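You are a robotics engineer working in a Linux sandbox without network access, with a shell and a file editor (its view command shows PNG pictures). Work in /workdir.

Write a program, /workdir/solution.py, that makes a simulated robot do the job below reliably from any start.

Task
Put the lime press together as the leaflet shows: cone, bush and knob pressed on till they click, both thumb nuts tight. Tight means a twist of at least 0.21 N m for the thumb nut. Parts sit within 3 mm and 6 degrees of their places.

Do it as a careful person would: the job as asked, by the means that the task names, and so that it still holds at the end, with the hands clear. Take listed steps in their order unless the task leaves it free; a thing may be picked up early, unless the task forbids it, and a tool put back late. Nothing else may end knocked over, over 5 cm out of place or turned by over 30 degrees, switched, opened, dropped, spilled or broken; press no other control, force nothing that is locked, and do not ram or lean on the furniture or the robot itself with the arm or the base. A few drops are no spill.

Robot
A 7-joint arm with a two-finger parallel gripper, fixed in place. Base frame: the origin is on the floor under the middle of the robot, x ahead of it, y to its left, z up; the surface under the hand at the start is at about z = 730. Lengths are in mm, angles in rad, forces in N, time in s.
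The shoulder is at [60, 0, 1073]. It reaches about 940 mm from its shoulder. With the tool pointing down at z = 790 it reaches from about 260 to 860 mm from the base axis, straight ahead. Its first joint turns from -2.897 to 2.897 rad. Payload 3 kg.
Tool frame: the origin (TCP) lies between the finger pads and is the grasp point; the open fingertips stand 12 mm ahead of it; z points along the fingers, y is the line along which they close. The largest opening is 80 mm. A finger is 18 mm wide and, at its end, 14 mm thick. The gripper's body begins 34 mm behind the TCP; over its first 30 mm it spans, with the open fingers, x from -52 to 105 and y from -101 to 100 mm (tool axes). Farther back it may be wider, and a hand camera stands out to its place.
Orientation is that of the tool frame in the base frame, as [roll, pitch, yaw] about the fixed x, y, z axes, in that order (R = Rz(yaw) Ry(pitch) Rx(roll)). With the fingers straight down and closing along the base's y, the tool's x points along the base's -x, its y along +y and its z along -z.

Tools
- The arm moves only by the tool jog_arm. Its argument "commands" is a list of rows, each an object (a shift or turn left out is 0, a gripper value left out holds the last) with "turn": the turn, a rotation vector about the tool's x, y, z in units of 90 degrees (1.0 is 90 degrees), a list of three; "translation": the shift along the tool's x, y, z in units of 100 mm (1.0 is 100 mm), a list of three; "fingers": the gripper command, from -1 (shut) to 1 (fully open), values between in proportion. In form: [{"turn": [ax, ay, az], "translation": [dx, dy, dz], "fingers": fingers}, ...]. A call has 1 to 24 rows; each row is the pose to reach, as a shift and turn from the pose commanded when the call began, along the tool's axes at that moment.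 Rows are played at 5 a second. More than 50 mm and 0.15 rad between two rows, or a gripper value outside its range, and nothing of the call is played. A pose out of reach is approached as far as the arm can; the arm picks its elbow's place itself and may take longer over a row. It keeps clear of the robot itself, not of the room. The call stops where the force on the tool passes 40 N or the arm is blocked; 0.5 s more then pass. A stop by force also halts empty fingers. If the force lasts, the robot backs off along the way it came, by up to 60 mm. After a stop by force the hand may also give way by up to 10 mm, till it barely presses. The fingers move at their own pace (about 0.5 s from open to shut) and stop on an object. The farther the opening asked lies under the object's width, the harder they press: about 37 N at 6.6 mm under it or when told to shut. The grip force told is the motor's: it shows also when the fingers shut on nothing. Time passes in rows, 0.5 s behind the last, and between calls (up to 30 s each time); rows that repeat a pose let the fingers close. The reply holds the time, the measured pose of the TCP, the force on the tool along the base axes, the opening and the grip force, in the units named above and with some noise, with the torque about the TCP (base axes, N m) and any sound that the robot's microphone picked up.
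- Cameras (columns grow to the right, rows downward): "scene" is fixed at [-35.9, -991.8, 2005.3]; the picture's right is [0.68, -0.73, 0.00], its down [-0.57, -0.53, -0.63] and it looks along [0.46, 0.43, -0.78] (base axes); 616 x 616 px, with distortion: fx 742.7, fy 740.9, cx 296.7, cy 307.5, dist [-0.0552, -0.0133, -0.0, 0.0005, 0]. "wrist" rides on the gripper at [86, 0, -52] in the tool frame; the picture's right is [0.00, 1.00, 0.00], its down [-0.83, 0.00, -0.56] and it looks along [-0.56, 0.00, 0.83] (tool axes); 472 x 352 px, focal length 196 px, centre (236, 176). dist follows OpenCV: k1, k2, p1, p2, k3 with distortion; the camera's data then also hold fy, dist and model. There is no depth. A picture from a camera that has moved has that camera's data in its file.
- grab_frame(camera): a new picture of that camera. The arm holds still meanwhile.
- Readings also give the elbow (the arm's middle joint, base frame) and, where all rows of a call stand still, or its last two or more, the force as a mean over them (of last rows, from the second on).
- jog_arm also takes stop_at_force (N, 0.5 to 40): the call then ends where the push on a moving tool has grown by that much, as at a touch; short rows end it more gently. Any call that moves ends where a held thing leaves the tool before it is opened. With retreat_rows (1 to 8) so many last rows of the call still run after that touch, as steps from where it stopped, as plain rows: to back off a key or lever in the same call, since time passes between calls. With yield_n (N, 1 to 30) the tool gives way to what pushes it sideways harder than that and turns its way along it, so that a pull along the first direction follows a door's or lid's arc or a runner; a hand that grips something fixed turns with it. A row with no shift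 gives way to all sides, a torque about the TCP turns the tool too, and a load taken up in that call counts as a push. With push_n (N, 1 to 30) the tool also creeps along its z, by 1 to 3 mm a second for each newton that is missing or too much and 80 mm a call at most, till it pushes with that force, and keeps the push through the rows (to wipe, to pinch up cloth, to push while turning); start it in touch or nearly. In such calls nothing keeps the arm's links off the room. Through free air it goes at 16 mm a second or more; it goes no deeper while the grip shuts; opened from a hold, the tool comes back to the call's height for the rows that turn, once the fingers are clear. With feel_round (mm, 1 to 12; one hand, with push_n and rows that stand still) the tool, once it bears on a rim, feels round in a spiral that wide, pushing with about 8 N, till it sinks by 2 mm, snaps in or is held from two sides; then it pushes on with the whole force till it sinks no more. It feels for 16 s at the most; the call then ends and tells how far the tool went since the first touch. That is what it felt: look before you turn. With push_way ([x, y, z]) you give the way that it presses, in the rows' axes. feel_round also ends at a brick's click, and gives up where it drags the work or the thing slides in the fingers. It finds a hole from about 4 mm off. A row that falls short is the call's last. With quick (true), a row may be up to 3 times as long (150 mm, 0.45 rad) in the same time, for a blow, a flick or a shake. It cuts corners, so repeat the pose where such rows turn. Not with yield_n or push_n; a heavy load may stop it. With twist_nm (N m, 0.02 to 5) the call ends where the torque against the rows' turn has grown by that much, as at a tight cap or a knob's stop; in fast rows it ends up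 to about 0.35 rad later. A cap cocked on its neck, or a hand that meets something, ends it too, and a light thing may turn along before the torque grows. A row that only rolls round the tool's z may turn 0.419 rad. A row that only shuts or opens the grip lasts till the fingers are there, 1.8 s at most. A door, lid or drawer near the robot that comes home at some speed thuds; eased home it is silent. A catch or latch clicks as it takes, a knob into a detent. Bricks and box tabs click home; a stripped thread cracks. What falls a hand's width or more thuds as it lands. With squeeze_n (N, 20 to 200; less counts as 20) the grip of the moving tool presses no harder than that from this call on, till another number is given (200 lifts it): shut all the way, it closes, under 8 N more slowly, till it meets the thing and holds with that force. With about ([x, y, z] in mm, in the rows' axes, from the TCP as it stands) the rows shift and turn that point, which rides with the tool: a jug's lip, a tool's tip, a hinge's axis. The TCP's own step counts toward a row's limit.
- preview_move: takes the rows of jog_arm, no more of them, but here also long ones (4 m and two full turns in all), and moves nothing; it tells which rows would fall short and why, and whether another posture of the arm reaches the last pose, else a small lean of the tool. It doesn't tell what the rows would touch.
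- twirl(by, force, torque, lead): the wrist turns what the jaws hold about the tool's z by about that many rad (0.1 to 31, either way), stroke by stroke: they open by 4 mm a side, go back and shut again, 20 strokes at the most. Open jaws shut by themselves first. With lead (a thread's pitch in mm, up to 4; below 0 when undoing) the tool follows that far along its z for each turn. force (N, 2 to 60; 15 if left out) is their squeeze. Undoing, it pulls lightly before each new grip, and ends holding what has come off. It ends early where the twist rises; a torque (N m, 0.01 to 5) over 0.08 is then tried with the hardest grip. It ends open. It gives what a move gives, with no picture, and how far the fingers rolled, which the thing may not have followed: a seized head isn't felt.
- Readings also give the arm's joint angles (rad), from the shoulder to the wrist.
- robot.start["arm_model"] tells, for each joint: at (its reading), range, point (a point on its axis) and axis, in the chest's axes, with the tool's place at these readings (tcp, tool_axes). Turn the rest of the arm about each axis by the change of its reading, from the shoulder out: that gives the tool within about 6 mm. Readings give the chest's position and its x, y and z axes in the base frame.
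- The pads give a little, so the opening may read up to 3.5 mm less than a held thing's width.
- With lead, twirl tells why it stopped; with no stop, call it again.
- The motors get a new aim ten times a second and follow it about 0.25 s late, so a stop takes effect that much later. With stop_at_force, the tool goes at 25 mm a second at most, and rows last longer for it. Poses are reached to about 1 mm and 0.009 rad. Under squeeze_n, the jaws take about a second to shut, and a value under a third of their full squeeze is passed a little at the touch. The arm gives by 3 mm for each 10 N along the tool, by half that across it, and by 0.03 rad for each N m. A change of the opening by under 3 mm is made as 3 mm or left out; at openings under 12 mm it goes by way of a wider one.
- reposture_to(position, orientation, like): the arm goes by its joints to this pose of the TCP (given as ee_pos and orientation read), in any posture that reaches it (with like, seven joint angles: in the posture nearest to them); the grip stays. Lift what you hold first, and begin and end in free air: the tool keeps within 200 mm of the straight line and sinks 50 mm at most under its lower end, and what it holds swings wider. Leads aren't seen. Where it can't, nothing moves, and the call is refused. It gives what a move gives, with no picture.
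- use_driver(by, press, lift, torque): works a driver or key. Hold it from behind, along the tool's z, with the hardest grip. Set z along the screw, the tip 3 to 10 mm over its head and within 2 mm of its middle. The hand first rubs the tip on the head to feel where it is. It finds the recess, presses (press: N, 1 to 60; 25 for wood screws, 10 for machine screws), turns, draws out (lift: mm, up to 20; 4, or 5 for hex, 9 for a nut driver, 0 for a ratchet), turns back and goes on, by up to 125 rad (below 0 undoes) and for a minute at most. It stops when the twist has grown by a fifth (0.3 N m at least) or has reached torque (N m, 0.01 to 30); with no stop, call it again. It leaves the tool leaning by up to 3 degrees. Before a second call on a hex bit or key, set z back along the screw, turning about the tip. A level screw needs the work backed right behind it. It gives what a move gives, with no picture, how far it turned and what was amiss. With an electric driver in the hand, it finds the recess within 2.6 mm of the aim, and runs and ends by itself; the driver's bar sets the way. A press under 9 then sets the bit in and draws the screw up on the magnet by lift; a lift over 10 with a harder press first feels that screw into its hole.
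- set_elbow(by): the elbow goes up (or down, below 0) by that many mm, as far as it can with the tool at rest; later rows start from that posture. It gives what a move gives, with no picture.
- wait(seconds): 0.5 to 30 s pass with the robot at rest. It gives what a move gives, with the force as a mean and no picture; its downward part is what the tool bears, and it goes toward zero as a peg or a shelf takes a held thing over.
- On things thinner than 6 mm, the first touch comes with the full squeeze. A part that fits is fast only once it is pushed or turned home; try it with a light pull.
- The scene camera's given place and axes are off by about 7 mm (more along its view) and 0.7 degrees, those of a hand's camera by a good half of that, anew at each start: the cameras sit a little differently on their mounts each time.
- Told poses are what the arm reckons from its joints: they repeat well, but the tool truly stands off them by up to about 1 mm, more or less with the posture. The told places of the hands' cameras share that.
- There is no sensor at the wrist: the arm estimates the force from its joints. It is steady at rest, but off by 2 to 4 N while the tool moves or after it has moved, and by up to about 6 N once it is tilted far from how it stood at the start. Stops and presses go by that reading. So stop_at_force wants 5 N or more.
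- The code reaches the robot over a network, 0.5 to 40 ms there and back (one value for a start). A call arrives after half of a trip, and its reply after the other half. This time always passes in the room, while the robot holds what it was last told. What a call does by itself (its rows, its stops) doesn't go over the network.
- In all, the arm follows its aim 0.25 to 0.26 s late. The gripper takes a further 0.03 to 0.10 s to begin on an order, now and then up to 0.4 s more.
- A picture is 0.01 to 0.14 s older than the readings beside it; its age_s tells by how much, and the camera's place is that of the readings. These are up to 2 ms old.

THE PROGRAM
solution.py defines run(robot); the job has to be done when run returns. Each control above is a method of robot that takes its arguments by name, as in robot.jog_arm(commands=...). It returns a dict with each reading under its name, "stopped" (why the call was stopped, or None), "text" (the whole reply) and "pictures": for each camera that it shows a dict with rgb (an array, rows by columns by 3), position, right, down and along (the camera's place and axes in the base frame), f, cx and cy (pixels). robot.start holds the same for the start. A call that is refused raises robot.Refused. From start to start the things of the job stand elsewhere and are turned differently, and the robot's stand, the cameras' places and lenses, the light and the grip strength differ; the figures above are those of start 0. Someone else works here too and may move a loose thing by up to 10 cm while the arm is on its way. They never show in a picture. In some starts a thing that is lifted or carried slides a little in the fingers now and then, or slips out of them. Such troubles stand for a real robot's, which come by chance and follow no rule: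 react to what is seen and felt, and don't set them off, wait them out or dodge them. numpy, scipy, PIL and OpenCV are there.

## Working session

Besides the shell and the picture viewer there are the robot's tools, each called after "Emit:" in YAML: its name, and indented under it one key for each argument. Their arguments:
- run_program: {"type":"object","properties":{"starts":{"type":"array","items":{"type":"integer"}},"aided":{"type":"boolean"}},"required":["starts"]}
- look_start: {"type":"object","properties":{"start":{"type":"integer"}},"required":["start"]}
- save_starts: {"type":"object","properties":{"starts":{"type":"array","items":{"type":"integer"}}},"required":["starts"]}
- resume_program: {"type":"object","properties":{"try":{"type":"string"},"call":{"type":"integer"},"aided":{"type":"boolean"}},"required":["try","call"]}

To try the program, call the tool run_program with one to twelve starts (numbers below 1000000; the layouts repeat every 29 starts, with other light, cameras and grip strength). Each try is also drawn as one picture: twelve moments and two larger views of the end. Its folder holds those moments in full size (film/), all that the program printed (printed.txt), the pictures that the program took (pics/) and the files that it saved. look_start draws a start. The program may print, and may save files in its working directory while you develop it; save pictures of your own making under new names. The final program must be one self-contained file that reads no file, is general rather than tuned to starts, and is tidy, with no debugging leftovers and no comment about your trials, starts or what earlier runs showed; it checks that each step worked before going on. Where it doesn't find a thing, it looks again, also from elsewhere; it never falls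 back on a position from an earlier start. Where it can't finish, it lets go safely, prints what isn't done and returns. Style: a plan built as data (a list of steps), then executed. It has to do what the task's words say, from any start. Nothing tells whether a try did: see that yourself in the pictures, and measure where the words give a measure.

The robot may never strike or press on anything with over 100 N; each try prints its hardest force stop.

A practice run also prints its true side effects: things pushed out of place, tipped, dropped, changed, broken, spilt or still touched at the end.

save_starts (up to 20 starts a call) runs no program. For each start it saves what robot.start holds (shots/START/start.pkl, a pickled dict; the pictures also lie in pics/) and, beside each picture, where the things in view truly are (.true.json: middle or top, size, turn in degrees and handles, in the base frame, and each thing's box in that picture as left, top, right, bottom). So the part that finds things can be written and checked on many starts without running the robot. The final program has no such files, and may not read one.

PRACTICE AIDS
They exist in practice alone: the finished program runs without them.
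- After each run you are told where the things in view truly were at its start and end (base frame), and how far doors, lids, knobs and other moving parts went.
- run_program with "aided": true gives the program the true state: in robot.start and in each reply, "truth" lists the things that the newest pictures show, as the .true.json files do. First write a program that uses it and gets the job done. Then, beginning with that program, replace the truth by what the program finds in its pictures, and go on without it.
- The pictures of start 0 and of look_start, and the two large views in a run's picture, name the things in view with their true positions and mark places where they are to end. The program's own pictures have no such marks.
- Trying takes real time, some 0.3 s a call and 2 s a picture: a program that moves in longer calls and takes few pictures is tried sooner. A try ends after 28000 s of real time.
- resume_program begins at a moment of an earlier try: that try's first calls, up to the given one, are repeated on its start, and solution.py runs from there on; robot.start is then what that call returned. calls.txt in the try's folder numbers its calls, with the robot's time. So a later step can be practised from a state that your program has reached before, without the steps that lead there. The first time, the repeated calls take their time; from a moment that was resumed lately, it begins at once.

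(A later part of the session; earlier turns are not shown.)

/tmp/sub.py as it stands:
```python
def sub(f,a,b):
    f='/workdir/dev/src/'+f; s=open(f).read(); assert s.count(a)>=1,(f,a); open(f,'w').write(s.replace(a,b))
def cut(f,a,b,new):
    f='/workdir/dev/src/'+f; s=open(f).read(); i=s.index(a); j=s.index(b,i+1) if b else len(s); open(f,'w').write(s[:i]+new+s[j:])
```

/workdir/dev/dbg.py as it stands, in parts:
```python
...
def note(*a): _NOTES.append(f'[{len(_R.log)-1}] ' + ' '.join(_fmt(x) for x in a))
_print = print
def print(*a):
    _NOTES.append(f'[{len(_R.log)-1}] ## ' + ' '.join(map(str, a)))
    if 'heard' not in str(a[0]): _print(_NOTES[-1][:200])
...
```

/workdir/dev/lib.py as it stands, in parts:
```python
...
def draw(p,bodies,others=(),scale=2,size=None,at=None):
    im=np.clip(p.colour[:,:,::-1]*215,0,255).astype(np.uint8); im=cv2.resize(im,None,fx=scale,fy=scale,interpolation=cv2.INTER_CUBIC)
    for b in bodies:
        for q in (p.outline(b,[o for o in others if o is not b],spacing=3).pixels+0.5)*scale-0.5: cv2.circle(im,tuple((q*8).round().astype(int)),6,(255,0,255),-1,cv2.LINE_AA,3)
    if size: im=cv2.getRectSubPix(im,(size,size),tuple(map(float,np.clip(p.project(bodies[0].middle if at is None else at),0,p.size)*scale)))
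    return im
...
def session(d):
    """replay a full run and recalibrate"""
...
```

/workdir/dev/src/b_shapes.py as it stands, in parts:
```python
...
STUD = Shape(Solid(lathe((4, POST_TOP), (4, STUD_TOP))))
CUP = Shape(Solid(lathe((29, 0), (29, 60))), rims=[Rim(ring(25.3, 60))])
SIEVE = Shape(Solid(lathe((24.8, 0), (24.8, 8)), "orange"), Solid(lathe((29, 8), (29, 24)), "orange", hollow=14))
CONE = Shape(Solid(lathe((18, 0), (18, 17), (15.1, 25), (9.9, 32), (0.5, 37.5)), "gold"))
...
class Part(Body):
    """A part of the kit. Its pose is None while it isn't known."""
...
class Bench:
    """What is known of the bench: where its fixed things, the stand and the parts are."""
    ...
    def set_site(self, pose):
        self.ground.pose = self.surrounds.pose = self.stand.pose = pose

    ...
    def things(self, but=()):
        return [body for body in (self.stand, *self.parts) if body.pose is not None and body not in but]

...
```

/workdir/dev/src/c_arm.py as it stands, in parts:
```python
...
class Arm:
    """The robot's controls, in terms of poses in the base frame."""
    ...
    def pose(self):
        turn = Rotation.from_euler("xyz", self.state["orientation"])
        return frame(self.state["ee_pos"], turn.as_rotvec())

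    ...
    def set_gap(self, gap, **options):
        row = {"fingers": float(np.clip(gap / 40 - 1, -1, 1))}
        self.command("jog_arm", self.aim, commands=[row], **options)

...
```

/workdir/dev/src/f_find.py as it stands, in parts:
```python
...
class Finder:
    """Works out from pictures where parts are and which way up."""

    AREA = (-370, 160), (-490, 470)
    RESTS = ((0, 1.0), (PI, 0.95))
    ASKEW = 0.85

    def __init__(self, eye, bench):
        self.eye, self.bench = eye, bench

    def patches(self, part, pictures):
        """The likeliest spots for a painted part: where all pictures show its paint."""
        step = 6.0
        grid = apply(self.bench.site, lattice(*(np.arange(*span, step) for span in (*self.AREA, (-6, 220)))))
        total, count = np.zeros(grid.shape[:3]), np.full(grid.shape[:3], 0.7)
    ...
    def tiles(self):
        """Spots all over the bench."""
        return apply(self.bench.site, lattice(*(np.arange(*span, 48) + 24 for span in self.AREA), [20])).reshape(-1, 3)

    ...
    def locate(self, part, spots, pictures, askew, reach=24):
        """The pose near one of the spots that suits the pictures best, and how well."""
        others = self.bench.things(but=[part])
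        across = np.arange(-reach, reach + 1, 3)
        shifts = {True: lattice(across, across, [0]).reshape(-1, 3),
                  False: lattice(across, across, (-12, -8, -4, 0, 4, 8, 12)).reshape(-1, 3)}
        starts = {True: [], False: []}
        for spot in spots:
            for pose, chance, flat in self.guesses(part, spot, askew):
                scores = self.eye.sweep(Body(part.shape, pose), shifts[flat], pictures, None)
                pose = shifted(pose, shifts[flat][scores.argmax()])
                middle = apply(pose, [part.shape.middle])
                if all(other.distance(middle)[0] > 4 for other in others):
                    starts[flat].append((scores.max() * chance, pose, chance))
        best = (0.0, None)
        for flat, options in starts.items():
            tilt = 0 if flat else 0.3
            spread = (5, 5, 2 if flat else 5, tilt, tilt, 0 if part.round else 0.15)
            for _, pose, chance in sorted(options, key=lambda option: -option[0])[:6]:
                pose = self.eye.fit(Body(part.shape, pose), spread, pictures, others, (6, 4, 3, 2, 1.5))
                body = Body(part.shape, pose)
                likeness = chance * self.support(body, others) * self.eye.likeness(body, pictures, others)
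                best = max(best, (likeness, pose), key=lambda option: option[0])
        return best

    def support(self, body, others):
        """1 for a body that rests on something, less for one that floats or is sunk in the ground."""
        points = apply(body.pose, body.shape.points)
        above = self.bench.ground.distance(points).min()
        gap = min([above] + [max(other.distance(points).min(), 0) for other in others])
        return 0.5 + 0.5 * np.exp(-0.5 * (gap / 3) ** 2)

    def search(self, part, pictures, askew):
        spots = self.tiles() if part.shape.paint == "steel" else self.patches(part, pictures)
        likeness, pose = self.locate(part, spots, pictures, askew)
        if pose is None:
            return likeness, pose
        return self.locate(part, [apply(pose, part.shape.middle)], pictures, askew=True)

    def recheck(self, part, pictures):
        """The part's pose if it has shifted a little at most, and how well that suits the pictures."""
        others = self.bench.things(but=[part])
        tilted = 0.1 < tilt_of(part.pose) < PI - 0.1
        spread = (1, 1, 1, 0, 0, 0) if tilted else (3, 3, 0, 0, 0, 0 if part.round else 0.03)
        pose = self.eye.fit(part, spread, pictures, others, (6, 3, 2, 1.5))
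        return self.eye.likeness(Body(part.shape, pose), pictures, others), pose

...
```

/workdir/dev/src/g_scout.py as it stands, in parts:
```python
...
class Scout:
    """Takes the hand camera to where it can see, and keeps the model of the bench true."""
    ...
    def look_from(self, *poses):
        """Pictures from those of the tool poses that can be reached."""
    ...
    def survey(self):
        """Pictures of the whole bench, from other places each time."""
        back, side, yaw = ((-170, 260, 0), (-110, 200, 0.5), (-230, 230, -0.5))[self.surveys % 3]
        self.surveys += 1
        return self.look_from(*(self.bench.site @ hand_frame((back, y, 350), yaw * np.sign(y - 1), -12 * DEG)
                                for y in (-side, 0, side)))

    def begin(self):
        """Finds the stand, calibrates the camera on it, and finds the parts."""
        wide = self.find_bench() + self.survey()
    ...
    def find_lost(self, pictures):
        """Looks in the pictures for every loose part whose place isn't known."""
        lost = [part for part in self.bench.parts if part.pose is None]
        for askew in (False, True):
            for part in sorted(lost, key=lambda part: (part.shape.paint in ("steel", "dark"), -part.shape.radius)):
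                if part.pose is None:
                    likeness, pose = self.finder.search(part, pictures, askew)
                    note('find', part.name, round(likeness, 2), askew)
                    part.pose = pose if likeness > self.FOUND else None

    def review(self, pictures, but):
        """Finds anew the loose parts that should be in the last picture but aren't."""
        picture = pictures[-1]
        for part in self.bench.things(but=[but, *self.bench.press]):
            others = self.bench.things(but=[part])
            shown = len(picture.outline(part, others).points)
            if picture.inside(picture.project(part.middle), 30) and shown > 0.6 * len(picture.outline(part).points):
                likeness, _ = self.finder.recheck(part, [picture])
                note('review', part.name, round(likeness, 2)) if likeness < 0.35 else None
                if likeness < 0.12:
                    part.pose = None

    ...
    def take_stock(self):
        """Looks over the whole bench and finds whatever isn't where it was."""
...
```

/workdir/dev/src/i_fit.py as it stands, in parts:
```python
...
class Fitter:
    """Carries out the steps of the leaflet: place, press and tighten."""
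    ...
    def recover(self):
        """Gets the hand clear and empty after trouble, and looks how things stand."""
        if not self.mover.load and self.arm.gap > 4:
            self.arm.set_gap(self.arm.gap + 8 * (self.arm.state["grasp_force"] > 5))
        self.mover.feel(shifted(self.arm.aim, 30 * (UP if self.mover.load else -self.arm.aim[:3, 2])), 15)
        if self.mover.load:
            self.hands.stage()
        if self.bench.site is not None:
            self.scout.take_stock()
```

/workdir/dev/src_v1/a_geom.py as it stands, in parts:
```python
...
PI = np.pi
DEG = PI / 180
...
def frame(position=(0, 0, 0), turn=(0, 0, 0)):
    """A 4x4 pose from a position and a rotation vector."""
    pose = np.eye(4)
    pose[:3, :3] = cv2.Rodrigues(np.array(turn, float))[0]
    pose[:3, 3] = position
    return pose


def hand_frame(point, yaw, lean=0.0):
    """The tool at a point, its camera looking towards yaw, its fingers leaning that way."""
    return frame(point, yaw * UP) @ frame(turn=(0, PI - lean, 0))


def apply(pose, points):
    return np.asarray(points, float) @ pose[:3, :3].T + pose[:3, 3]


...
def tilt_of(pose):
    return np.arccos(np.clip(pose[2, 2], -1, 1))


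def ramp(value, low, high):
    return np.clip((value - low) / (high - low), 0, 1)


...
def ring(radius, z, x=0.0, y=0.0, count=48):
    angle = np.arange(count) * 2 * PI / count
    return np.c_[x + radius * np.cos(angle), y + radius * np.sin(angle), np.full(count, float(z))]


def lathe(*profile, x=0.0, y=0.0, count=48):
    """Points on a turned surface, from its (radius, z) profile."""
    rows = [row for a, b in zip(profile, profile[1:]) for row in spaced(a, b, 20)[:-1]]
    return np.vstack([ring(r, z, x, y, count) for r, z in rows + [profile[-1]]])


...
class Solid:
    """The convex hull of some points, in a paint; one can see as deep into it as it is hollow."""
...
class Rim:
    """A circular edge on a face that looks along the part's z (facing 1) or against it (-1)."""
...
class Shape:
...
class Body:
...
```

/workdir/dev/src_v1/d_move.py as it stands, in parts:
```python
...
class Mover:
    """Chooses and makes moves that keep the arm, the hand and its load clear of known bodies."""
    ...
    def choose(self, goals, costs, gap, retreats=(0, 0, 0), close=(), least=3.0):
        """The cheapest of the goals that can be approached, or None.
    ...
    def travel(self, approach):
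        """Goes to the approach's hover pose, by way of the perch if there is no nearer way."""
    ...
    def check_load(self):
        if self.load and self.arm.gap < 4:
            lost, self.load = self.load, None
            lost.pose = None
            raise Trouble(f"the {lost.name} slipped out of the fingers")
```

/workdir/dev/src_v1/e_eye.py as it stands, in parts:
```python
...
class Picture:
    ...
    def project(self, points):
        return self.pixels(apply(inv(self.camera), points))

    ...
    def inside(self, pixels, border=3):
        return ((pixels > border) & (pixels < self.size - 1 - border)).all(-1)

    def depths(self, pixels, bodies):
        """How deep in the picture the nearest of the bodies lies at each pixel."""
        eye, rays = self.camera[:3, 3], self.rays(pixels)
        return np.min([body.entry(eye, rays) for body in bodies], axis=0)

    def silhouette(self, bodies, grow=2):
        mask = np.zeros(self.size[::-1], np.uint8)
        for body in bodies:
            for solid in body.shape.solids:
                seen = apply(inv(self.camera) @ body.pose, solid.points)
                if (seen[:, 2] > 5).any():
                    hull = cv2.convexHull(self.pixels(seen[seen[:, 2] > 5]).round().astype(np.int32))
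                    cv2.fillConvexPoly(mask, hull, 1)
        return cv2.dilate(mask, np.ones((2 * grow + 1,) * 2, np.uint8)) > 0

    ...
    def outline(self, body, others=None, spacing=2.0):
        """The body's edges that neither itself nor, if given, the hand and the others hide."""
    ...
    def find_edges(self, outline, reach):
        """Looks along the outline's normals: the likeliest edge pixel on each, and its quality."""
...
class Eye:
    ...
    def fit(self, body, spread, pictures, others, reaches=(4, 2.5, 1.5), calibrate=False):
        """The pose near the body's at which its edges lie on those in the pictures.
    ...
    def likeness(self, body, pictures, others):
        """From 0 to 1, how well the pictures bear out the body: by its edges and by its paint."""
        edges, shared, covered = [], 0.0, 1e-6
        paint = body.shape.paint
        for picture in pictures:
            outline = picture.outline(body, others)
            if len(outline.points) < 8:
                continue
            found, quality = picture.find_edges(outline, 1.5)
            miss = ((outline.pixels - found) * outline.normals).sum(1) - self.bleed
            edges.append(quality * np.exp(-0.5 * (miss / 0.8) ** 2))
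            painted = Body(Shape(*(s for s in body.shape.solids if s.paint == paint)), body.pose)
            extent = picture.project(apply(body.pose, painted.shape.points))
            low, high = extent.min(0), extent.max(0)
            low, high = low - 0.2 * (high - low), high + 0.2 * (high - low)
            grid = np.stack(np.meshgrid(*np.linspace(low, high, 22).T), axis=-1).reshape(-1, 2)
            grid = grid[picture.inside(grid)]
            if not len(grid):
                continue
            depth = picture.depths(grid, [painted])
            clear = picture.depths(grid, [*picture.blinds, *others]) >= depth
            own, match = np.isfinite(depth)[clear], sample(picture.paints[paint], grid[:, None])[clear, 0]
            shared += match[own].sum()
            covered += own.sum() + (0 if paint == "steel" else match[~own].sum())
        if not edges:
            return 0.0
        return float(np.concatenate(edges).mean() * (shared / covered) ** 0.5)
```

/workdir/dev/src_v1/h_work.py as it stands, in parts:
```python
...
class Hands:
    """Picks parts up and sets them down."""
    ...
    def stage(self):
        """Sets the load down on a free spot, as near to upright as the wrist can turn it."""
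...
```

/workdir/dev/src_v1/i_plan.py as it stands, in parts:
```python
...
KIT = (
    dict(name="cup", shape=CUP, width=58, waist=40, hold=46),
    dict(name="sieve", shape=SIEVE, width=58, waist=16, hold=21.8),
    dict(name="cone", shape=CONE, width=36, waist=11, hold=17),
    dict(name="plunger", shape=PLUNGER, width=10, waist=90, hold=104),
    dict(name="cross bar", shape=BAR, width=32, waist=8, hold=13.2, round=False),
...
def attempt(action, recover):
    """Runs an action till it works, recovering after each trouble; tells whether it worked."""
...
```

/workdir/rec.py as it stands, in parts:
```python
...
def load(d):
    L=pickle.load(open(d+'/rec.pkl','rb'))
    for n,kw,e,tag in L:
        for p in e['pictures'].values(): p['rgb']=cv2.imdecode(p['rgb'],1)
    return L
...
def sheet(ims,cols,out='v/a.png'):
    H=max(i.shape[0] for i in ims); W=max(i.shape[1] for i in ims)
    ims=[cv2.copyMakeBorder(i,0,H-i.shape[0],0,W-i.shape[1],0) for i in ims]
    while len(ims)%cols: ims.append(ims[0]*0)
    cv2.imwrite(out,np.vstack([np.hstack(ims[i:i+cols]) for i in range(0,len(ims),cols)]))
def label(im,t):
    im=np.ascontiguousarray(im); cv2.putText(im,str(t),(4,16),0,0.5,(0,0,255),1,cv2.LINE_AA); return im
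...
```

View /workdir/runs/023_start13/film.png

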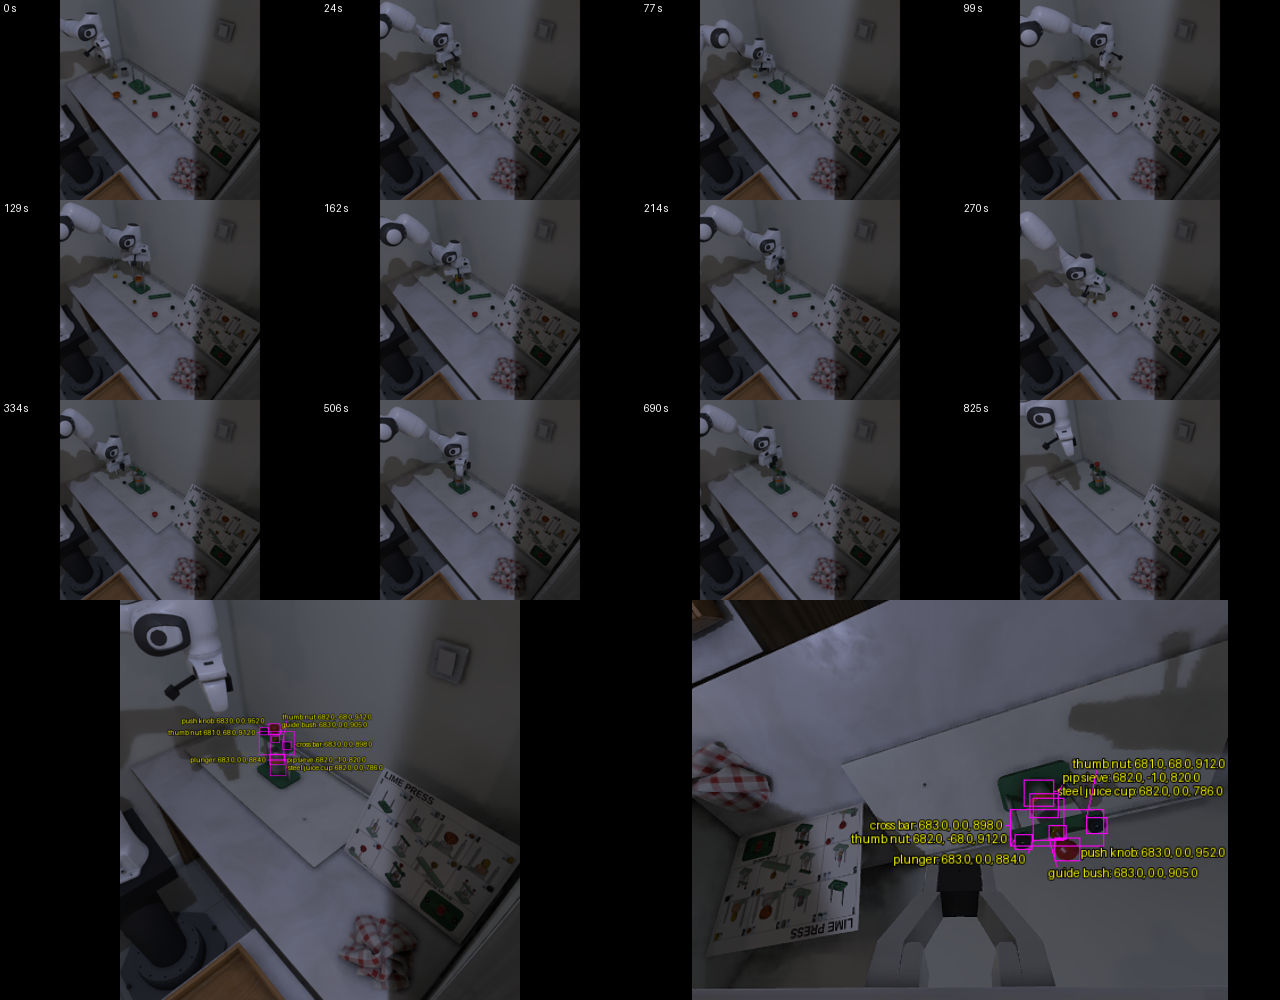

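```bash
cd /workdir
cat > /tmp/t7.py <<'E'
exec(open('/workdir/dev/lib.py').read())
L,eye,pic,site=session('runs/023_start20')
idx=[i for i,l in enumerate(L) if l[0]=='grab_frame']
ims=[]
for i in [j for j in idx if 53<j<145 and j not in (70,72,74,75)]:
    p=pic(i); t=[t for t in p.truth or [] if 'cup' in t['name']]
    if not t: continue
    im=cv2.resize(np.clip(p.colour[:,:,::-1]*200,0,255).astype(np.uint8),None,fx=2,fy=2,interpolation=cv2.INTER_CUBIC)
    q=(p.project(np.array(t[0]['centre']))+.5)*2
    ims.append(label(cv2.getRectSubPix(im,(240,240),tuple(map(float,q))),f'{i} t{t[0]["tilt"]}'))
sheet(ims,7)
print(t)
E
python3 /tmp/t7.py
```

```text
[{'name': 'steel juice cup', 'centre': [397.0, 506.0, 771.0], 'size': [58.0, 58.0, 60.0], 'yaw': -90.0, 'tilt': 90, 'foot_top_z': [731.0, 812.0]}]
```

View /workdir/v/a.png

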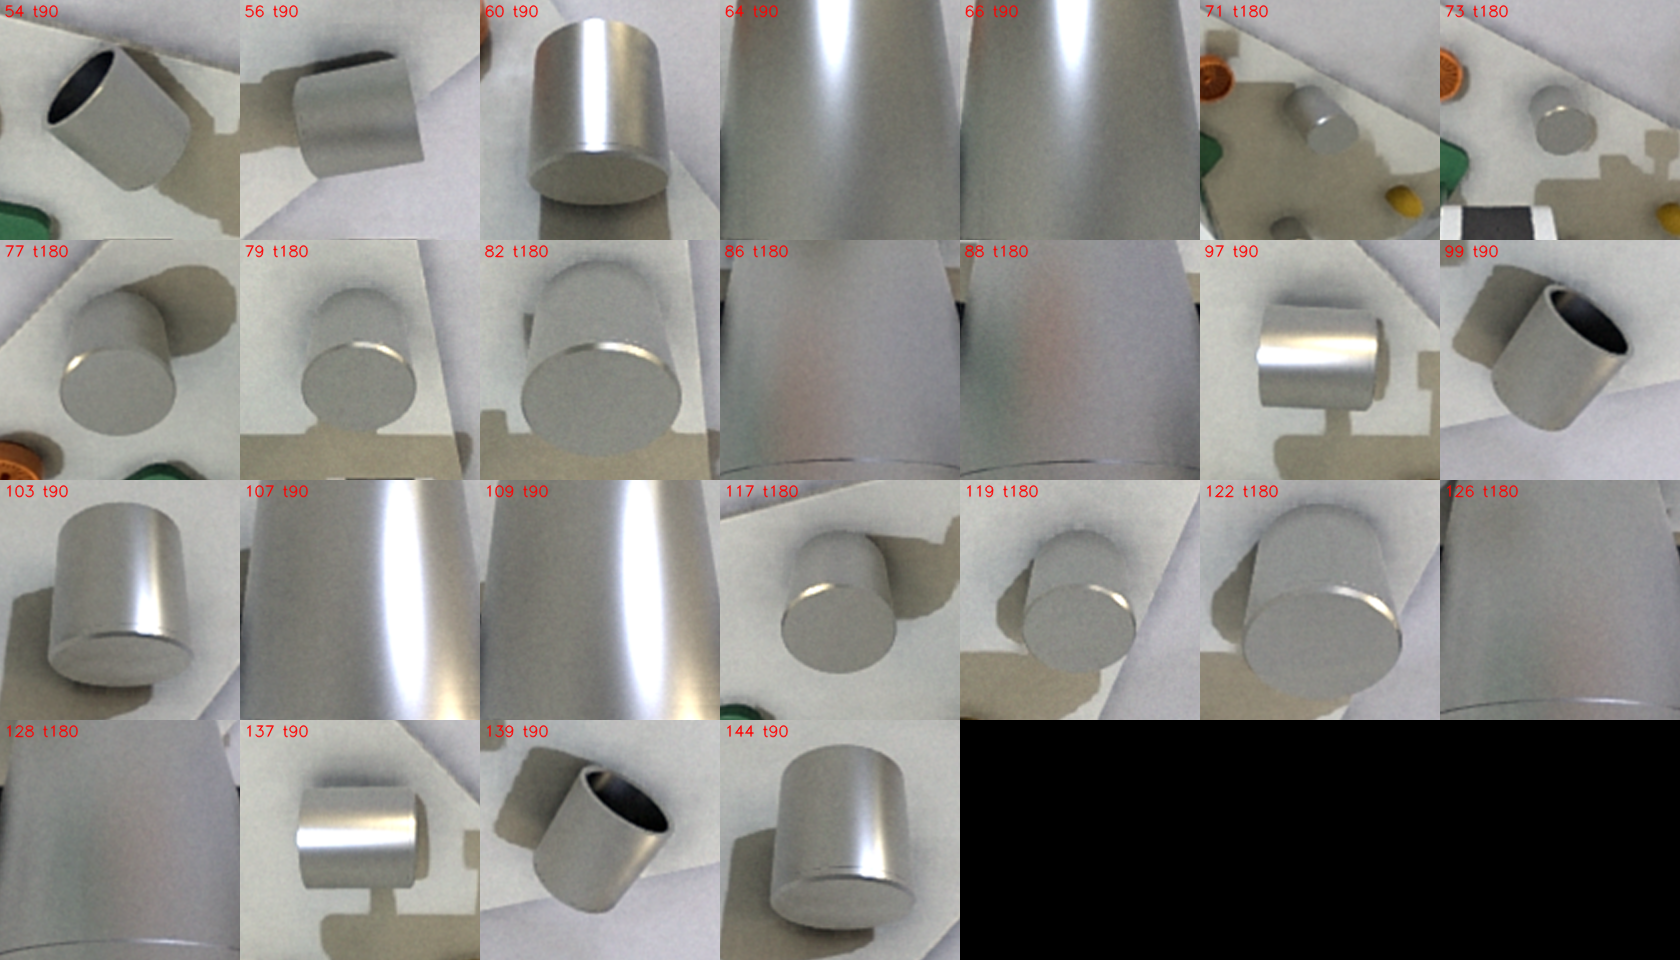

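```bash
cd /workdir; cat > /tmp/t8.py <<'E'
import pickle,sys,numpy as np
L=pickle.load(open(sys.argv[1]+'/rec.pkl','rb'))
for r in sys.argv[2:]:
    a,b=map(int,r.split(':'))
    for i in range(a,b+1):
        n,kw,e,t=L[i]
        print(i,n,len(kw.get('commands',[])),{k:v for k,v in kw.items() if k not in('commands','like','orientation','position')},e.get('clock'),e.get('ee_pos'),'gap',e.get('finger_gap'),'gf',e.get('grasp_force'),e.get('contact_force'),e.get('heard') or '',(e.get('stopped') or '')[:50])
    print()
E
python3 /tmp/t8.py runs/023_start20 36:45 62:68 366:370 409:414 478:482
```

```text
36 jog_arm 22 {'stop_at_force': 10} 79.1 [403.7, 792.8, 789.6] gap 73.9 gf 0.1 [-0.9, 0.1, -0.4]  
37 jog_arm 1 {} 80.5 [403.7, 792.6, 789.2] gap 57.1 gf 37.9 [-0.6, 0.0, -1.0]  
38 grab_frame 0 {'camera': 'wrist'} None None gap None gf None None  
39 jog_arm 3 {} 82.0 [403.7, 792.6, 813.5] gap 57.1 gf 38.1 [-0.9, -0.3, 0.1]  
40 grab_frame 0 {'camera': 'wrist'} None None gap None gf None None  
41 reposture_to 0 {} 87.6 [390.7, 500.6, 1033.4] gap 57.1 gf 38.0 [-0.4, -1.5, 0.3]  
42 jog_arm 8 {} 89.6 [390.5, 500.8, 845.6] gap 38.6 gf 0.1 [-0.7, 0.8, 0.0]  stopped in row 7: the held thing left the tool; th
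43 jog_arm 8 {'stop_at_force': 15} 91.7 [390.5, 500.6, 875.8] gap 0.0 gf 28.6 [-0.1, 0.5, -2.0]  
44 grab_frame 0 {'camera': 'wrist'} None None gap None gf None None  
45 reposture_to 0 {} 93.8 [389.3, 500.8, 819.3] gap 0.0 gf 28.1 [-1.4, 1.5, -1.3]  

62 jog_arm 20 {'stop_at_force': 10} 125.1 [428.3, 451.4, 771.7] gap 74.2 gf 0.0 [-1.6, 0.4, 2.3]  
63 jog_arm 1 {} 126.6 [428.3, 451.4, 771.8] gap 57.1 gf 37.7 [-2.1, 0.5, 2.1]  
64 grab_frame 0 {'camera': 'wrist'} None None gap None gf None None  
65 jog_arm 3 {} 127.8 [428.3, 451.1, 796.8] gap 57.1 gf 38.1 [0.0, 1.5, 0.9]  
66 grab_frame 0 {'camera': 'wrist'} None None gap None gf None None  
67 jog_arm 2 {} 130.4 [428.6, 451.0, 831.8] gap 57.1 gf 37.4 [-0.3, -1.8, 0.1]  
68 reposture_to 0 {} 133.6 [391.8, 478.1, 844.4] gap 0.0 gf 19.5 [1.1, -3.7, -0.1]  the held thing left the tool; the commanded pose i

366 grab_frame 0 {'camera': 'wrist'} None None gap None gf None None  
367 jog_arm 3 {} 663.0 [378.6, 501.6, 796.9] gap 50.2 gf 12.1 [1.7, 0.8, 5.0]  
368 grab_frame 0 {'camera': 'wrist'} None None gap None gf None None  
369 jog_arm 3 {} 666.3 [378.5, 501.2, 875.6] gap 46.9 gf 34.9 [-1.5, 0.3, 1.6]  
370 reposture_to 0 {} 668.4 [358.5, 478.5, 839.6] gap 0.0 gf 29.6 [0.1, -0.4, 0.9]  the held thing left the tool; the commanded pose i

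409 jog_arm 1 {} 801.7 [205.3, 555.7, 764.2] gap 56.8 gf 38.1 [-0.7, -1.1, 1.1]  
410 grab_frame 0 {'camera': 'wrist'} None None gap None gf None None  
411 jog_arm 3 {} 803.0 [205.5, 555.5, 789.2] gap 56.8 gf 38.1 [-0.3, 0.1, -0.8]  
412 grab_frame 0 {'camera': 'wrist'} None None gap None gf None None  
413 jog_arm 3 {} 806.5 [205.9, 555.4, 869.1] gap 56.8 gf 38.2 [-1.6, -1.4, -1.6]  
414 reposture_to 0 {} 809.3 [366.7, 498.6, 867.4] gap 0.0 gf 27.4 [2.1, -2.3, -2.5]  the held thing left the tool; the commanded pose i

478 grab_frame 0 {'camera': 'wrist'} None None gap None gf None None  
479 jog_arm 3 {} 946.1 [377.0, 497.5, 794.4] gap 56.8 gf 37.9 [1.2, 1.0, 0.8]  
480 grab_frame 0 {'camera': 'wrist'} None None gap None gf None None  
481 jog_arm 3 {} 949.0 [377.3, 497.3, 874.4] gap 56.8 gf 38.0 [0.9, 0.8, 0.6]  
482 reposture_to 0 {} 950.3 [373.0, 491.6, 860.6] gap 0.0 gf 29.6 [-0.9, 1.0, 1.1] thud the held thing left the tool; the commanded pose i
```

```bash
cd /workdir; tail -52 runs/023_start20/notes.txt | cut -c1-150 | head -38; cat > /tmp/t7.py <<'E'
exec(open('/workdir/dev/lib.py').read())
L,eye,pic,site=session('runs/023_start20')
idx=[i for i,l in enumerate(L) if l[0]=='grab_frame']
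ims=[]
for i in [j for j in idx if 483<j<500]:
    p=pic(i); t=[t for t in p.truth or [] if 'cup' in t['name']]
    ims.append(label(np.clip(p.colour[:,:,::-1]*200,0,255).astype(np.uint8),f'{i} {t[0]["centre"] if t else 0}'))
sheet(ims[:6],3)
E
python3 /tmp/t7.py
```

```text
[412] stage [392.97 502.58 785.71] cost 2.18 tilt 8
[414] ##   [414] STOPPED reposture_to: the held thing left the tool; the commanded pose is now the measured one F=[2.1, -2.3, -2.5] p=[366.7, 498.6, 8
[414] ## Trouble: the cup slipped out of the fingers
[421] stock 0.71 0.72 [-0.11 -0.35]
[421] find cup 0.23 False
[421] find cup 0.4 True
[425] inspect cup 0.53 [302.5 443.  761.5] t92 (true [301.0, 443.0, 759.0] t90)
[429] inspect cup 0.53 [302.5 442.9 761.2] t92 (true [301.0, 443.0, 759.0] t90)
[432] hover 0.51 [-1.01 -1.01  0.8 ] cost 4.57 lean 21
[435] gap 57.1
[438] stage [385.81 502.73 784.75] cost 0.8 tilt 0
[450] inspect cup 0.68 [393.5 502.  772.6] t180 (true [393.0, 503.0, 772.0] t0)
[453] hover 0.68 [ 0.13 -0.21  0.  ] cost 17.31 lean 7
[456] gap 57.8
[459] stage [392.09 502.71 777.24] cost 6.58 tilt 102
[470] inspect cup 0.66 [393.7 497.1 771.6] t89 (true [394.0, 498.0, 770.0] t90)
[474] hover 0.68 [-0.5   0.24 -2.35] cost 2.38 lean 63
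[477] gap 56.8
[480] stage [391.37 504.59 787.94] cost 0.66 tilt 0
[482] ##   [482] STOPPED reposture_to: the held thing left the tool; the commanded pose is now the measured one F=[-0.9, 1.0, 1.1] p=[373.0, 491.6, 86
[482] ##   [482] heard thud in reposture_to
[482] ## Trouble: the cup slipped out of the fingers
[489] stock 0.76 0.77 [-0.2  -0.06]
[489] find cup 0.35 False
[493] inspect cup 0.24 [803.4 413.8 776.2] t180 (true [367.0, 494.0, 771.0] t90)
[493] find cup 0.5 False
[498] inspect cup 0.2 [818.1 100.6 773.5] t86 (true [367.0, 494.0, 771.0] t90)
[498] find cup 0.69 False
[502] inspect cup 0.17 [565.  509.3 773.2] t87 (true [367.0, 494.0, 771.0] t90)
[502] find cup 0.56 False
[507] inspect cup 0.32 [949.8  61.7 760.7] t180 (true [367.0, 494.0, 771.0] t90)
[511] inspect cup 0.22 [952.6  55.3 764.1] t180 (true [367.0, 494.0, 771.0] t90)
[511] find cup 0.21 False
[511] find cup 0.25 True
[511] ## Trouble: the cup can't be found
[518] stock 0.71 0.73 [ 0.08 -0.58]
[518] find cup 0.33 False
[519] ## Not done: place the cup
```

View /workdir/v/a.png

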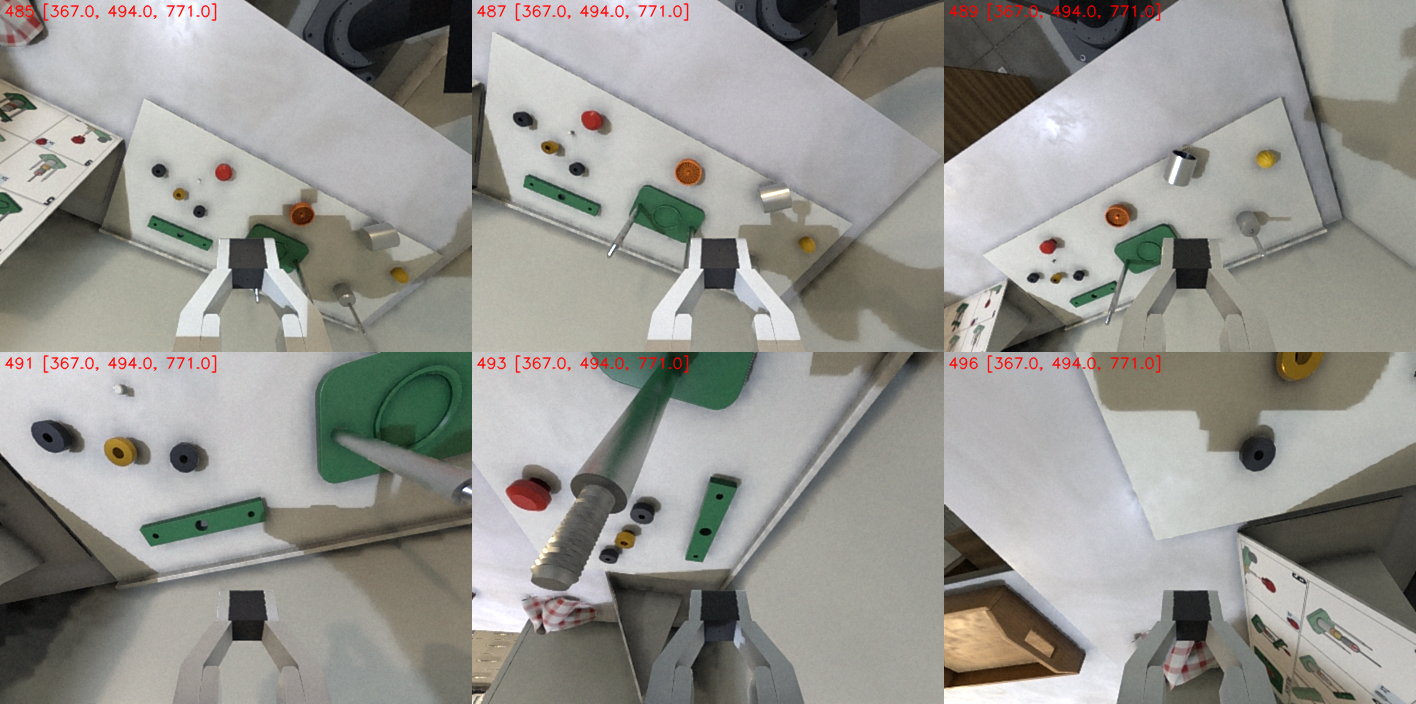

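```bash
cd /workdir; sed -n 30,52p dev/lib.py >/dev/null; cat > /tmp/t9.py <<'E'
exec(open('/workdir/dev/lib.py').read())
L,eye,pic,site=session('runs/023_start20')
idx=[i for i,l in enumerate(L) if l[0]=='grab_frame']
def cup(r=29,h=60,c=2.5,b=25.3): return Shape(Solid(lathe((r-c,0),(r,c),(r,h))),rims=[Rim(ring(b,h))])
bench=Bench([]); bench.set_site(site); F=Finder(eye,bench)
groups=[(29,31,34),(54,56,60),(77,79,82),(97,99,103),(117,119,122),(137,139,144),(448,450,453)]
from dataclasses import replace
poses=[]
for g in groups:
    g=[i for i in g if i in idx]; P=[pic(i) for i in g]; t=[t for t in P[-1].truth if 'cup' in t['name']][0]
    part=Part(cup(),None,'cup',58,40,46); l,pose=F.locate(part,[np.array(t['centre'])],P,True)
    out=f'{g} t{t["tilt"]}'
    for flip in (0,PI):
        T=pose@frame((0,0,30),(flip,0,0))@frame((0,0,-30)); T=eye.fit(Body(part.shape,T),(2,2,2,.03,.03,0),P,[]); out+=f' | tilt {tilt_of(T)/DEG:.0f}'
        for p in P:
            o=p.outline(Body(part.shape,T),[]); f,q=p.find_edges(o,1.5); m=((o.pixels-f)*o.normals).sum(1); h=o.paints=='hole'; e=q*np.exp(-.5*((m-eye.bleed)/.8)**2)
            out+=f' [{e[~h].mean():.2f}'+(f' rim {e[h].mean():.2f} m{np.median(m[h]):.2f}]' if h.any() else ']')
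    print(out)
E
python3 /tmp/t9.py
```

```text
[29, 31, 34] t0 | tilt 1 [0.71 rim 0.50 m0.16] [0.67 rim 0.96 m0.19] [0.60 rim 0.82 m0.21] | tilt 178 [0.59] [0.73] [0.58]
[54, 56, 60] t90 | tilt 92 [0.75 rim 0.83 m-0.12] [0.77] [0.86] | tilt 88 [0.67] [0.79] [0.75 rim 0.24 m1.25]
[77, 79, 82] t180 | tilt 178 [0.65] [0.63] [0.61] | tilt 1 [0.66 rim 0.05 m1.25] [0.56 rim 0.14 m-0.19] [0.52 rim 0.12 m1.25]
[97, 99, 103] t90 | tilt 92 [0.47] [0.84 rim 0.74 m-0.03] [0.84] | tilt 88 [0.63] [0.76] [0.74 rim 0.25 m1.25]
[117, 119, 122] t180 | tilt 179 [0.66] [0.63] [0.67] | tilt 1 [0.69 rim 0.07 m0.68] [0.60 rim 0.11 m1.25] [0.59 rim 0.14 m0.92]
[137, 139, 144] t90 | tilt 92 [0.48] [0.83 rim 0.71 m-0.08] [0.81] | tilt 88 [0.70] [0.74] [0.71 rim 0.25 m1.25]
[448, 450, 453] t0 | tilt 1 [0.66 rim 0.66 m-0.17] [0.68 rim 0.83 m0.14] [0.69 rim 0.91 m0.19] | tilt 180 [0.64] [0.59] [0.64]
```

```bash
cd /workdir; cat > /tmp/t9.py <<'E'
exec(open('/workdir/dev/lib.py').read())
L,eye,pic,site=session('runs/023_start20')
idx=[i for i,l in enumerate(L) if l[0]=='grab_frame']
def cup(r=29,h=60,c=2.5,d=2.5,b=25.3): return Shape(Solid(lathe((r-c,0),(r,d),(r,h))),rims=[Rim(ring(b,h))])
bench=Bench([]); bench.set_site(site); F=Finder(eye,bench)
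groups=[(29,31,34),(54,56,60),(77,79,82),(97,99,103),(117,119,122),(137,139,144),(448,450,453)]
items=[]
for g in groups:
    P=[pic(i) for i in g]; t=[t for t in P[-1].truth if 'cup' in t['name']][0]
    part=Part(cup(),None,'cup',58,40,46); l,pose=F.locate(part,[np.array(t['centre'])],P,True)
    best=[]
    for flip in (0,PI):
        T=pose@frame((0,0,30),(flip,0,0))@frame((0,0,-30)); T=eye.fit(Body(part.shape,T),(2,2,2,.03,.03,0),P,[]); s=0
        for p in P:
            o=p.outline(Body(part.shape,T),[]); f,q=p.find_edges(o,1.5); m=((o.pixels-f)*o.normals).sum(1); h=o.paints=='hole'; e=q*np.exp(-.5*((m-eye.bleed)/.8)**2); s+=(e[h]-.4).sum()
        best.append((s,T))
    items.append((P,max(best,key=lambda b:b[0])[1]))
from scipy.optimize import minimize
def score(sh,items,spread):
    return np.mean([eye.likeness(Body(sh,eye.fit(Body(sh,T),spread,P,[],(2,1.5))),P,[]) for P,T in items])
base=dict(r=29,h=60,c=2.5,d=2.5,b=25.3)
print('old',score(CUP,items,(2,2,2,.03,.03,0)))
for k,vs in dict(c=(1,2,3,4),d=(1,2,3,4),h=(59,60,61),r=(28.5,29,29.5),b=(25,25.5,26)).items():
    sc=[score(cup(**{**base,k:v}),items,(2,2,2,.03,.03,0)) for v in vs]; base[k]=vs[int(np.argmax(sc))]; print(k,vs,np.round(sc,3).tolist())
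E
python3 /tmp/t9.py
cat > /tmp/t10.py <<'E'
exec(open('/workdir/dev/lib.py').read())
L,eye,pic,site=session('runs/023_start13')
idx=[i for i,l in enumerate(L) if l[0]=='grab_frame']
ims=[]
for i in [j for j in idx if 81<j<121]:
    p=pic(i); t=[t for t in p.truth or [] if 'cone' in t['name']]
    if not t: continue
    c=np.array(t[0]['centre']); b=Body(CONE,frame(c-(0,0,18))); b.pose=eye.fit(b,(2,2,0,0,0,0),[p],[])
    s=round(900/(196*40/apply(inv(p.camera),c)[2])/4)
    ims.append(label(draw(p,[b],scale=max(s,1),size=300),f'{i} {t[0]["size"]} {t[0]["foot_top_z"]}'))
sheet(ims,6)
E
python3 /tmp/t10.py
```

```text
old 0.6948649110371264
c (1, 2, 3, 4) [0.693, 0.687, 0.677, 0.667]
d (1, 2, 3, 4) [0.703, 0.697, 0.69, 0.687]
h (59, 60, 61) [0.681, 0.703, 0.692]
r (28.5, 29, 29.5) [0.615, 0.703, 0.705]
b (25, 25.5, 26) [0.698, 0.708, 0.707]
```

View /workdir/v/a.png

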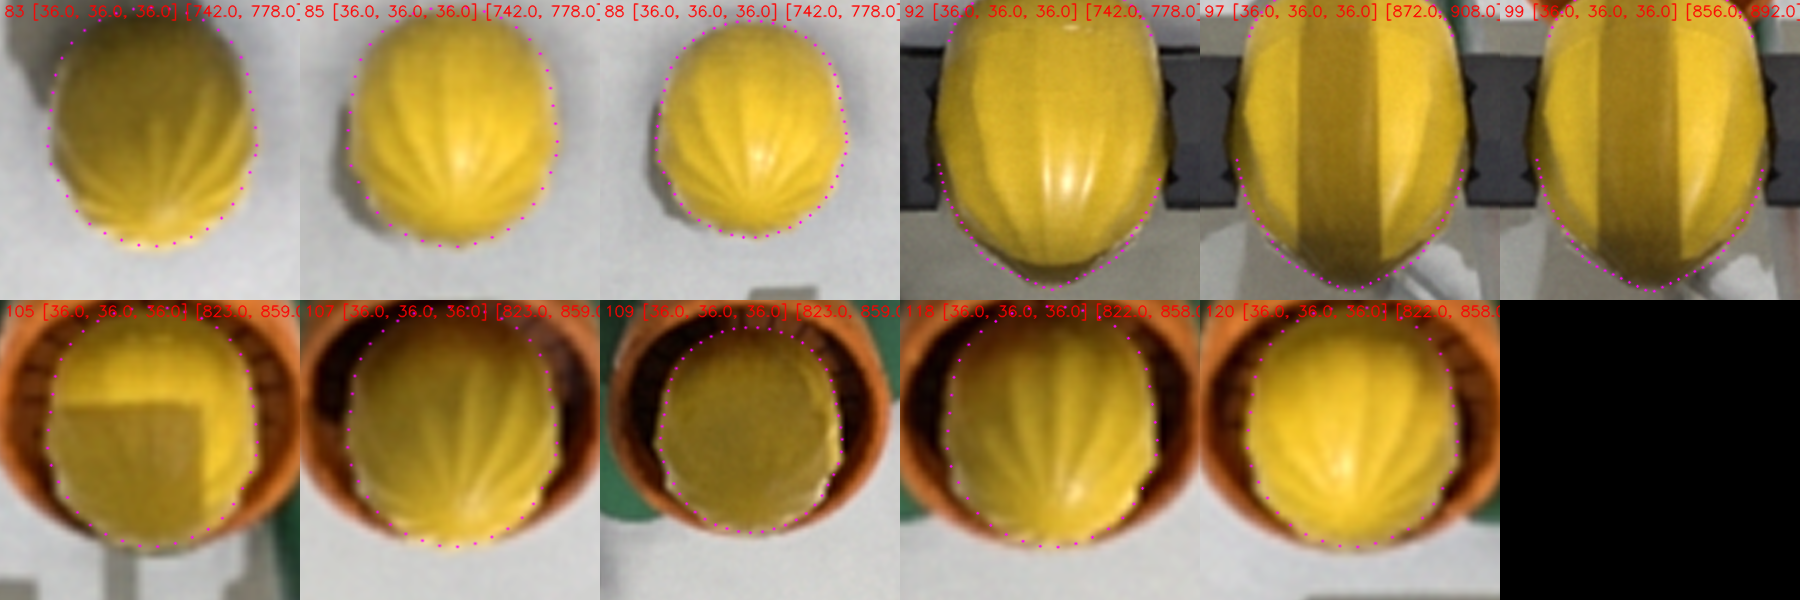

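```bash
cd /workdir; cat > /tmp/e3.py <<'E'
exec(open('/workdir/dev/sub.py').read())
sub('b_shapes.py','CUP = Shape(Solid(lathe((29, 0), (29, 60))), rims=[Rim(ring(25.3, 60))])','CUP = Shape(Solid(lathe((28.2, 0), (29.2, 1), (29.2, 60))), rims=[Rim(ring(25.6, 60))])')
sub('e_eye.py','''        edges, shared, covered = [], 0.0, 1e-6
''','''        matched, due, shared, covered = 0.0, 1e-6, 0.0, 1e-6
''')
sub('e_eye.py','''            edges.append(quality * np.exp(-0.5 * (miss / 0.8) ** 2))
''','''            matched += quality @ np.exp(-0.5 * (miss / 0.8) ** 2)
            due += np.where(outline.paints == "hole", 0.6, 1).sum()
''')
sub('e_eye.py','''        if not edges:
            return 0.0
        return float(np.concatenate(edges).mean() * (shared / covered) ** 0.5)
''','''        return float(matched / due * (shared / covered) ** 0.5)
''')
sub('e_eye.py','''    def silhouette(self''','''    def shows(self, body, others):
        """The share of the body that is in the picture and not hidden by the hand or the others."""
        seen = apply(inv(self.camera) @ body.pose, body.shape.points[::5])
        pixels = self.pixels(seen)
        clear = self.depths(pixels, [*self.blinds, *others]) > seen[:, 2]
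        return np.mean(clear & self.inside(pixels) & (seen[:, 2] > 20))

    def silhouette(self''')
sub('f_find.py','''                likeness = chance * self.support(body, others) * self.eye.likeness(body, pictures, others)
''','''                shown = ramp(sum(picture.shows(body, others) for picture in pictures), 0.2, 0.9)
                likeness = chance * shown * self.support(body, others) * self.eye.likeness(body, pictures, others)
''')
cut('f_find.py','    def search(self','    def recheck','''    def search(self, part, pictures):
        """The part's pose anywhere on the bench, and how well it suits the pictures."""
        spots = self.tiles() if part.shape.paint == "steel" else self.patches(part, pictures)
        best = self.locate(part, spots, pictures, askew=False)
        if best[0] > self.SURE:
            spots = [apply(best[1], part.shape.middle)]
        return max(best, self.locate(part, spots, pictures, askew=True), key=lambda option: option[0])

''')
sub('f_find.py','''    ASKEW = 0.85
''','''    ASKEW, SURE = 0.85, 0.5
''')
cut('g_scout.py','        lost = [part for part in self.bench.parts if part.pose is None]','    def review','''        lost = [part for part in self.bench.parts if part.pose is None]
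        for part in sorted(lost, key=lambda part: (part.shape.paint in ("steel", "dark"), -part.shape.radius)):
            likeness, pose = self.finder.search(part, pictures)
            note('find', part.name, round(likeness, 2), part if pose is None else Body(part.shape, pose))
            part.pose = pose if likeness > self.FOUND else None

''')
sub('g_scout.py','''            others = self.bench.things(but=[part])
            shown = len(picture.outline(part, others).points)
            if picture.inside(picture.project(part.middle), 30) and shown > 0.6 * len(picture.outline(part).points):
''','''            if picture.shows(part, self.bench.things(but=[part])) > 0.8:
''')
sub('d_move.py','''        if self.load and self.arm.gap < 4:''','''        if self.load and (self.arm.gap < 4 or "left the tool" in (self.arm.state["stopped"] or "")):''')
sub('i_fit.py','''        if self.mover.load:
            self.hands.stage()
        if self.bench.site is not None:
            self.scout.take_stock()
''','''        if self.mover.load:
            self.hands.stage()
        self.scout.take_stock()
''')
sub('g_scout.py','''        self.surveys += 1
        return self.look_from(*(self.bench.site @ hand_frame((back, y, 350), yaw * np.sign(y - 1), -12 * DEG)
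                                for y in (-side, 0, side)))
''','''        self.surveys += 1
        self.mover.travel(self.mover.perch)
        self.arm.set_gap(80)
        return self.look_from(*(self.bench.site @ hand_frame((back, y, 350), yaw * np.sign(y - 1), -12 * DEG)
                                for y in (-side, 0, side)))
''')
E
python3 /tmp/e3.py
cat > dev/x2.py <<'E'

def _run(robot):
    mover = Mover(Arm(robot), Bench([Part(pose=None, **entry) for entry in KIT]))
    scout = Scout(mover); hands = Hands(scout); fitter = Fitter(hands); scout.begin(); arm = mover.arm
    rng = np.random.default_rng(int(abs(arm.robot.start['pictures']['scene']['position'][0]) * 100))
    def get(part):
        for k in range(4):
            if attempt(hands.fetch, part): return True
            any(attempt(fitter.recover) for _ in range(3))
    def drop(part):
        site = mover.bench.site; p = inv(site) @ arm.pose; p = p[:3, 3]
        y = np.clip(p[1], -330, 330); y = np.sign(y) * max(abs(y), 170)
        ap = mover.choose([site @ hand_frame((-60, y, part.hold + rng.uniform(90, 150)), a * 0.5, l) for l in [rng.uniform(-.5, .5)] for a in range(12)], rng.uniform(0, 1, 12), arm.gap)
        if ap: mover.travel(ap)
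        arm.set_gap(80); mover.load = None; part.pose = None
    res = []
    for part in [mover.bench.parts[i] for i in DROP]:
        note('=====', part.name)
        if not get(part): res.append(part.name + ':NOFETCH'); continue
        attempt(drop, part); n0 = len(robot.log)
        any(attempt(fitter.recover) for _ in range(3))
        ok = get(part); res.append(f'{part.name}:{"ok" if ok else "FAIL"} {len(robot.log)-n0}')
        if ok and not attempt(hands.stage): any(attempt(fitter.recover) for _ in range(3))
    _print(res)
DROP = (0, 1, 2, 3, 4, 5, 6, 8)
E
sed -i 's/    if .heard. not in str(a\[0\]): _print(_NOTES\[-1\]\[:200\])/    if not any(w in str(a[0]) for w in ("heard", "STOPPED", "Not done")) and len([n for n in _NOTES if "## Trouble" in n]) < 9: _print(_NOTES[-1][:110])/' dev/rec.py; grep -n "_print(_NOTES" dev/rec.py; ./build.sh dev/x2.py
```

```text
1601 solution.py
```

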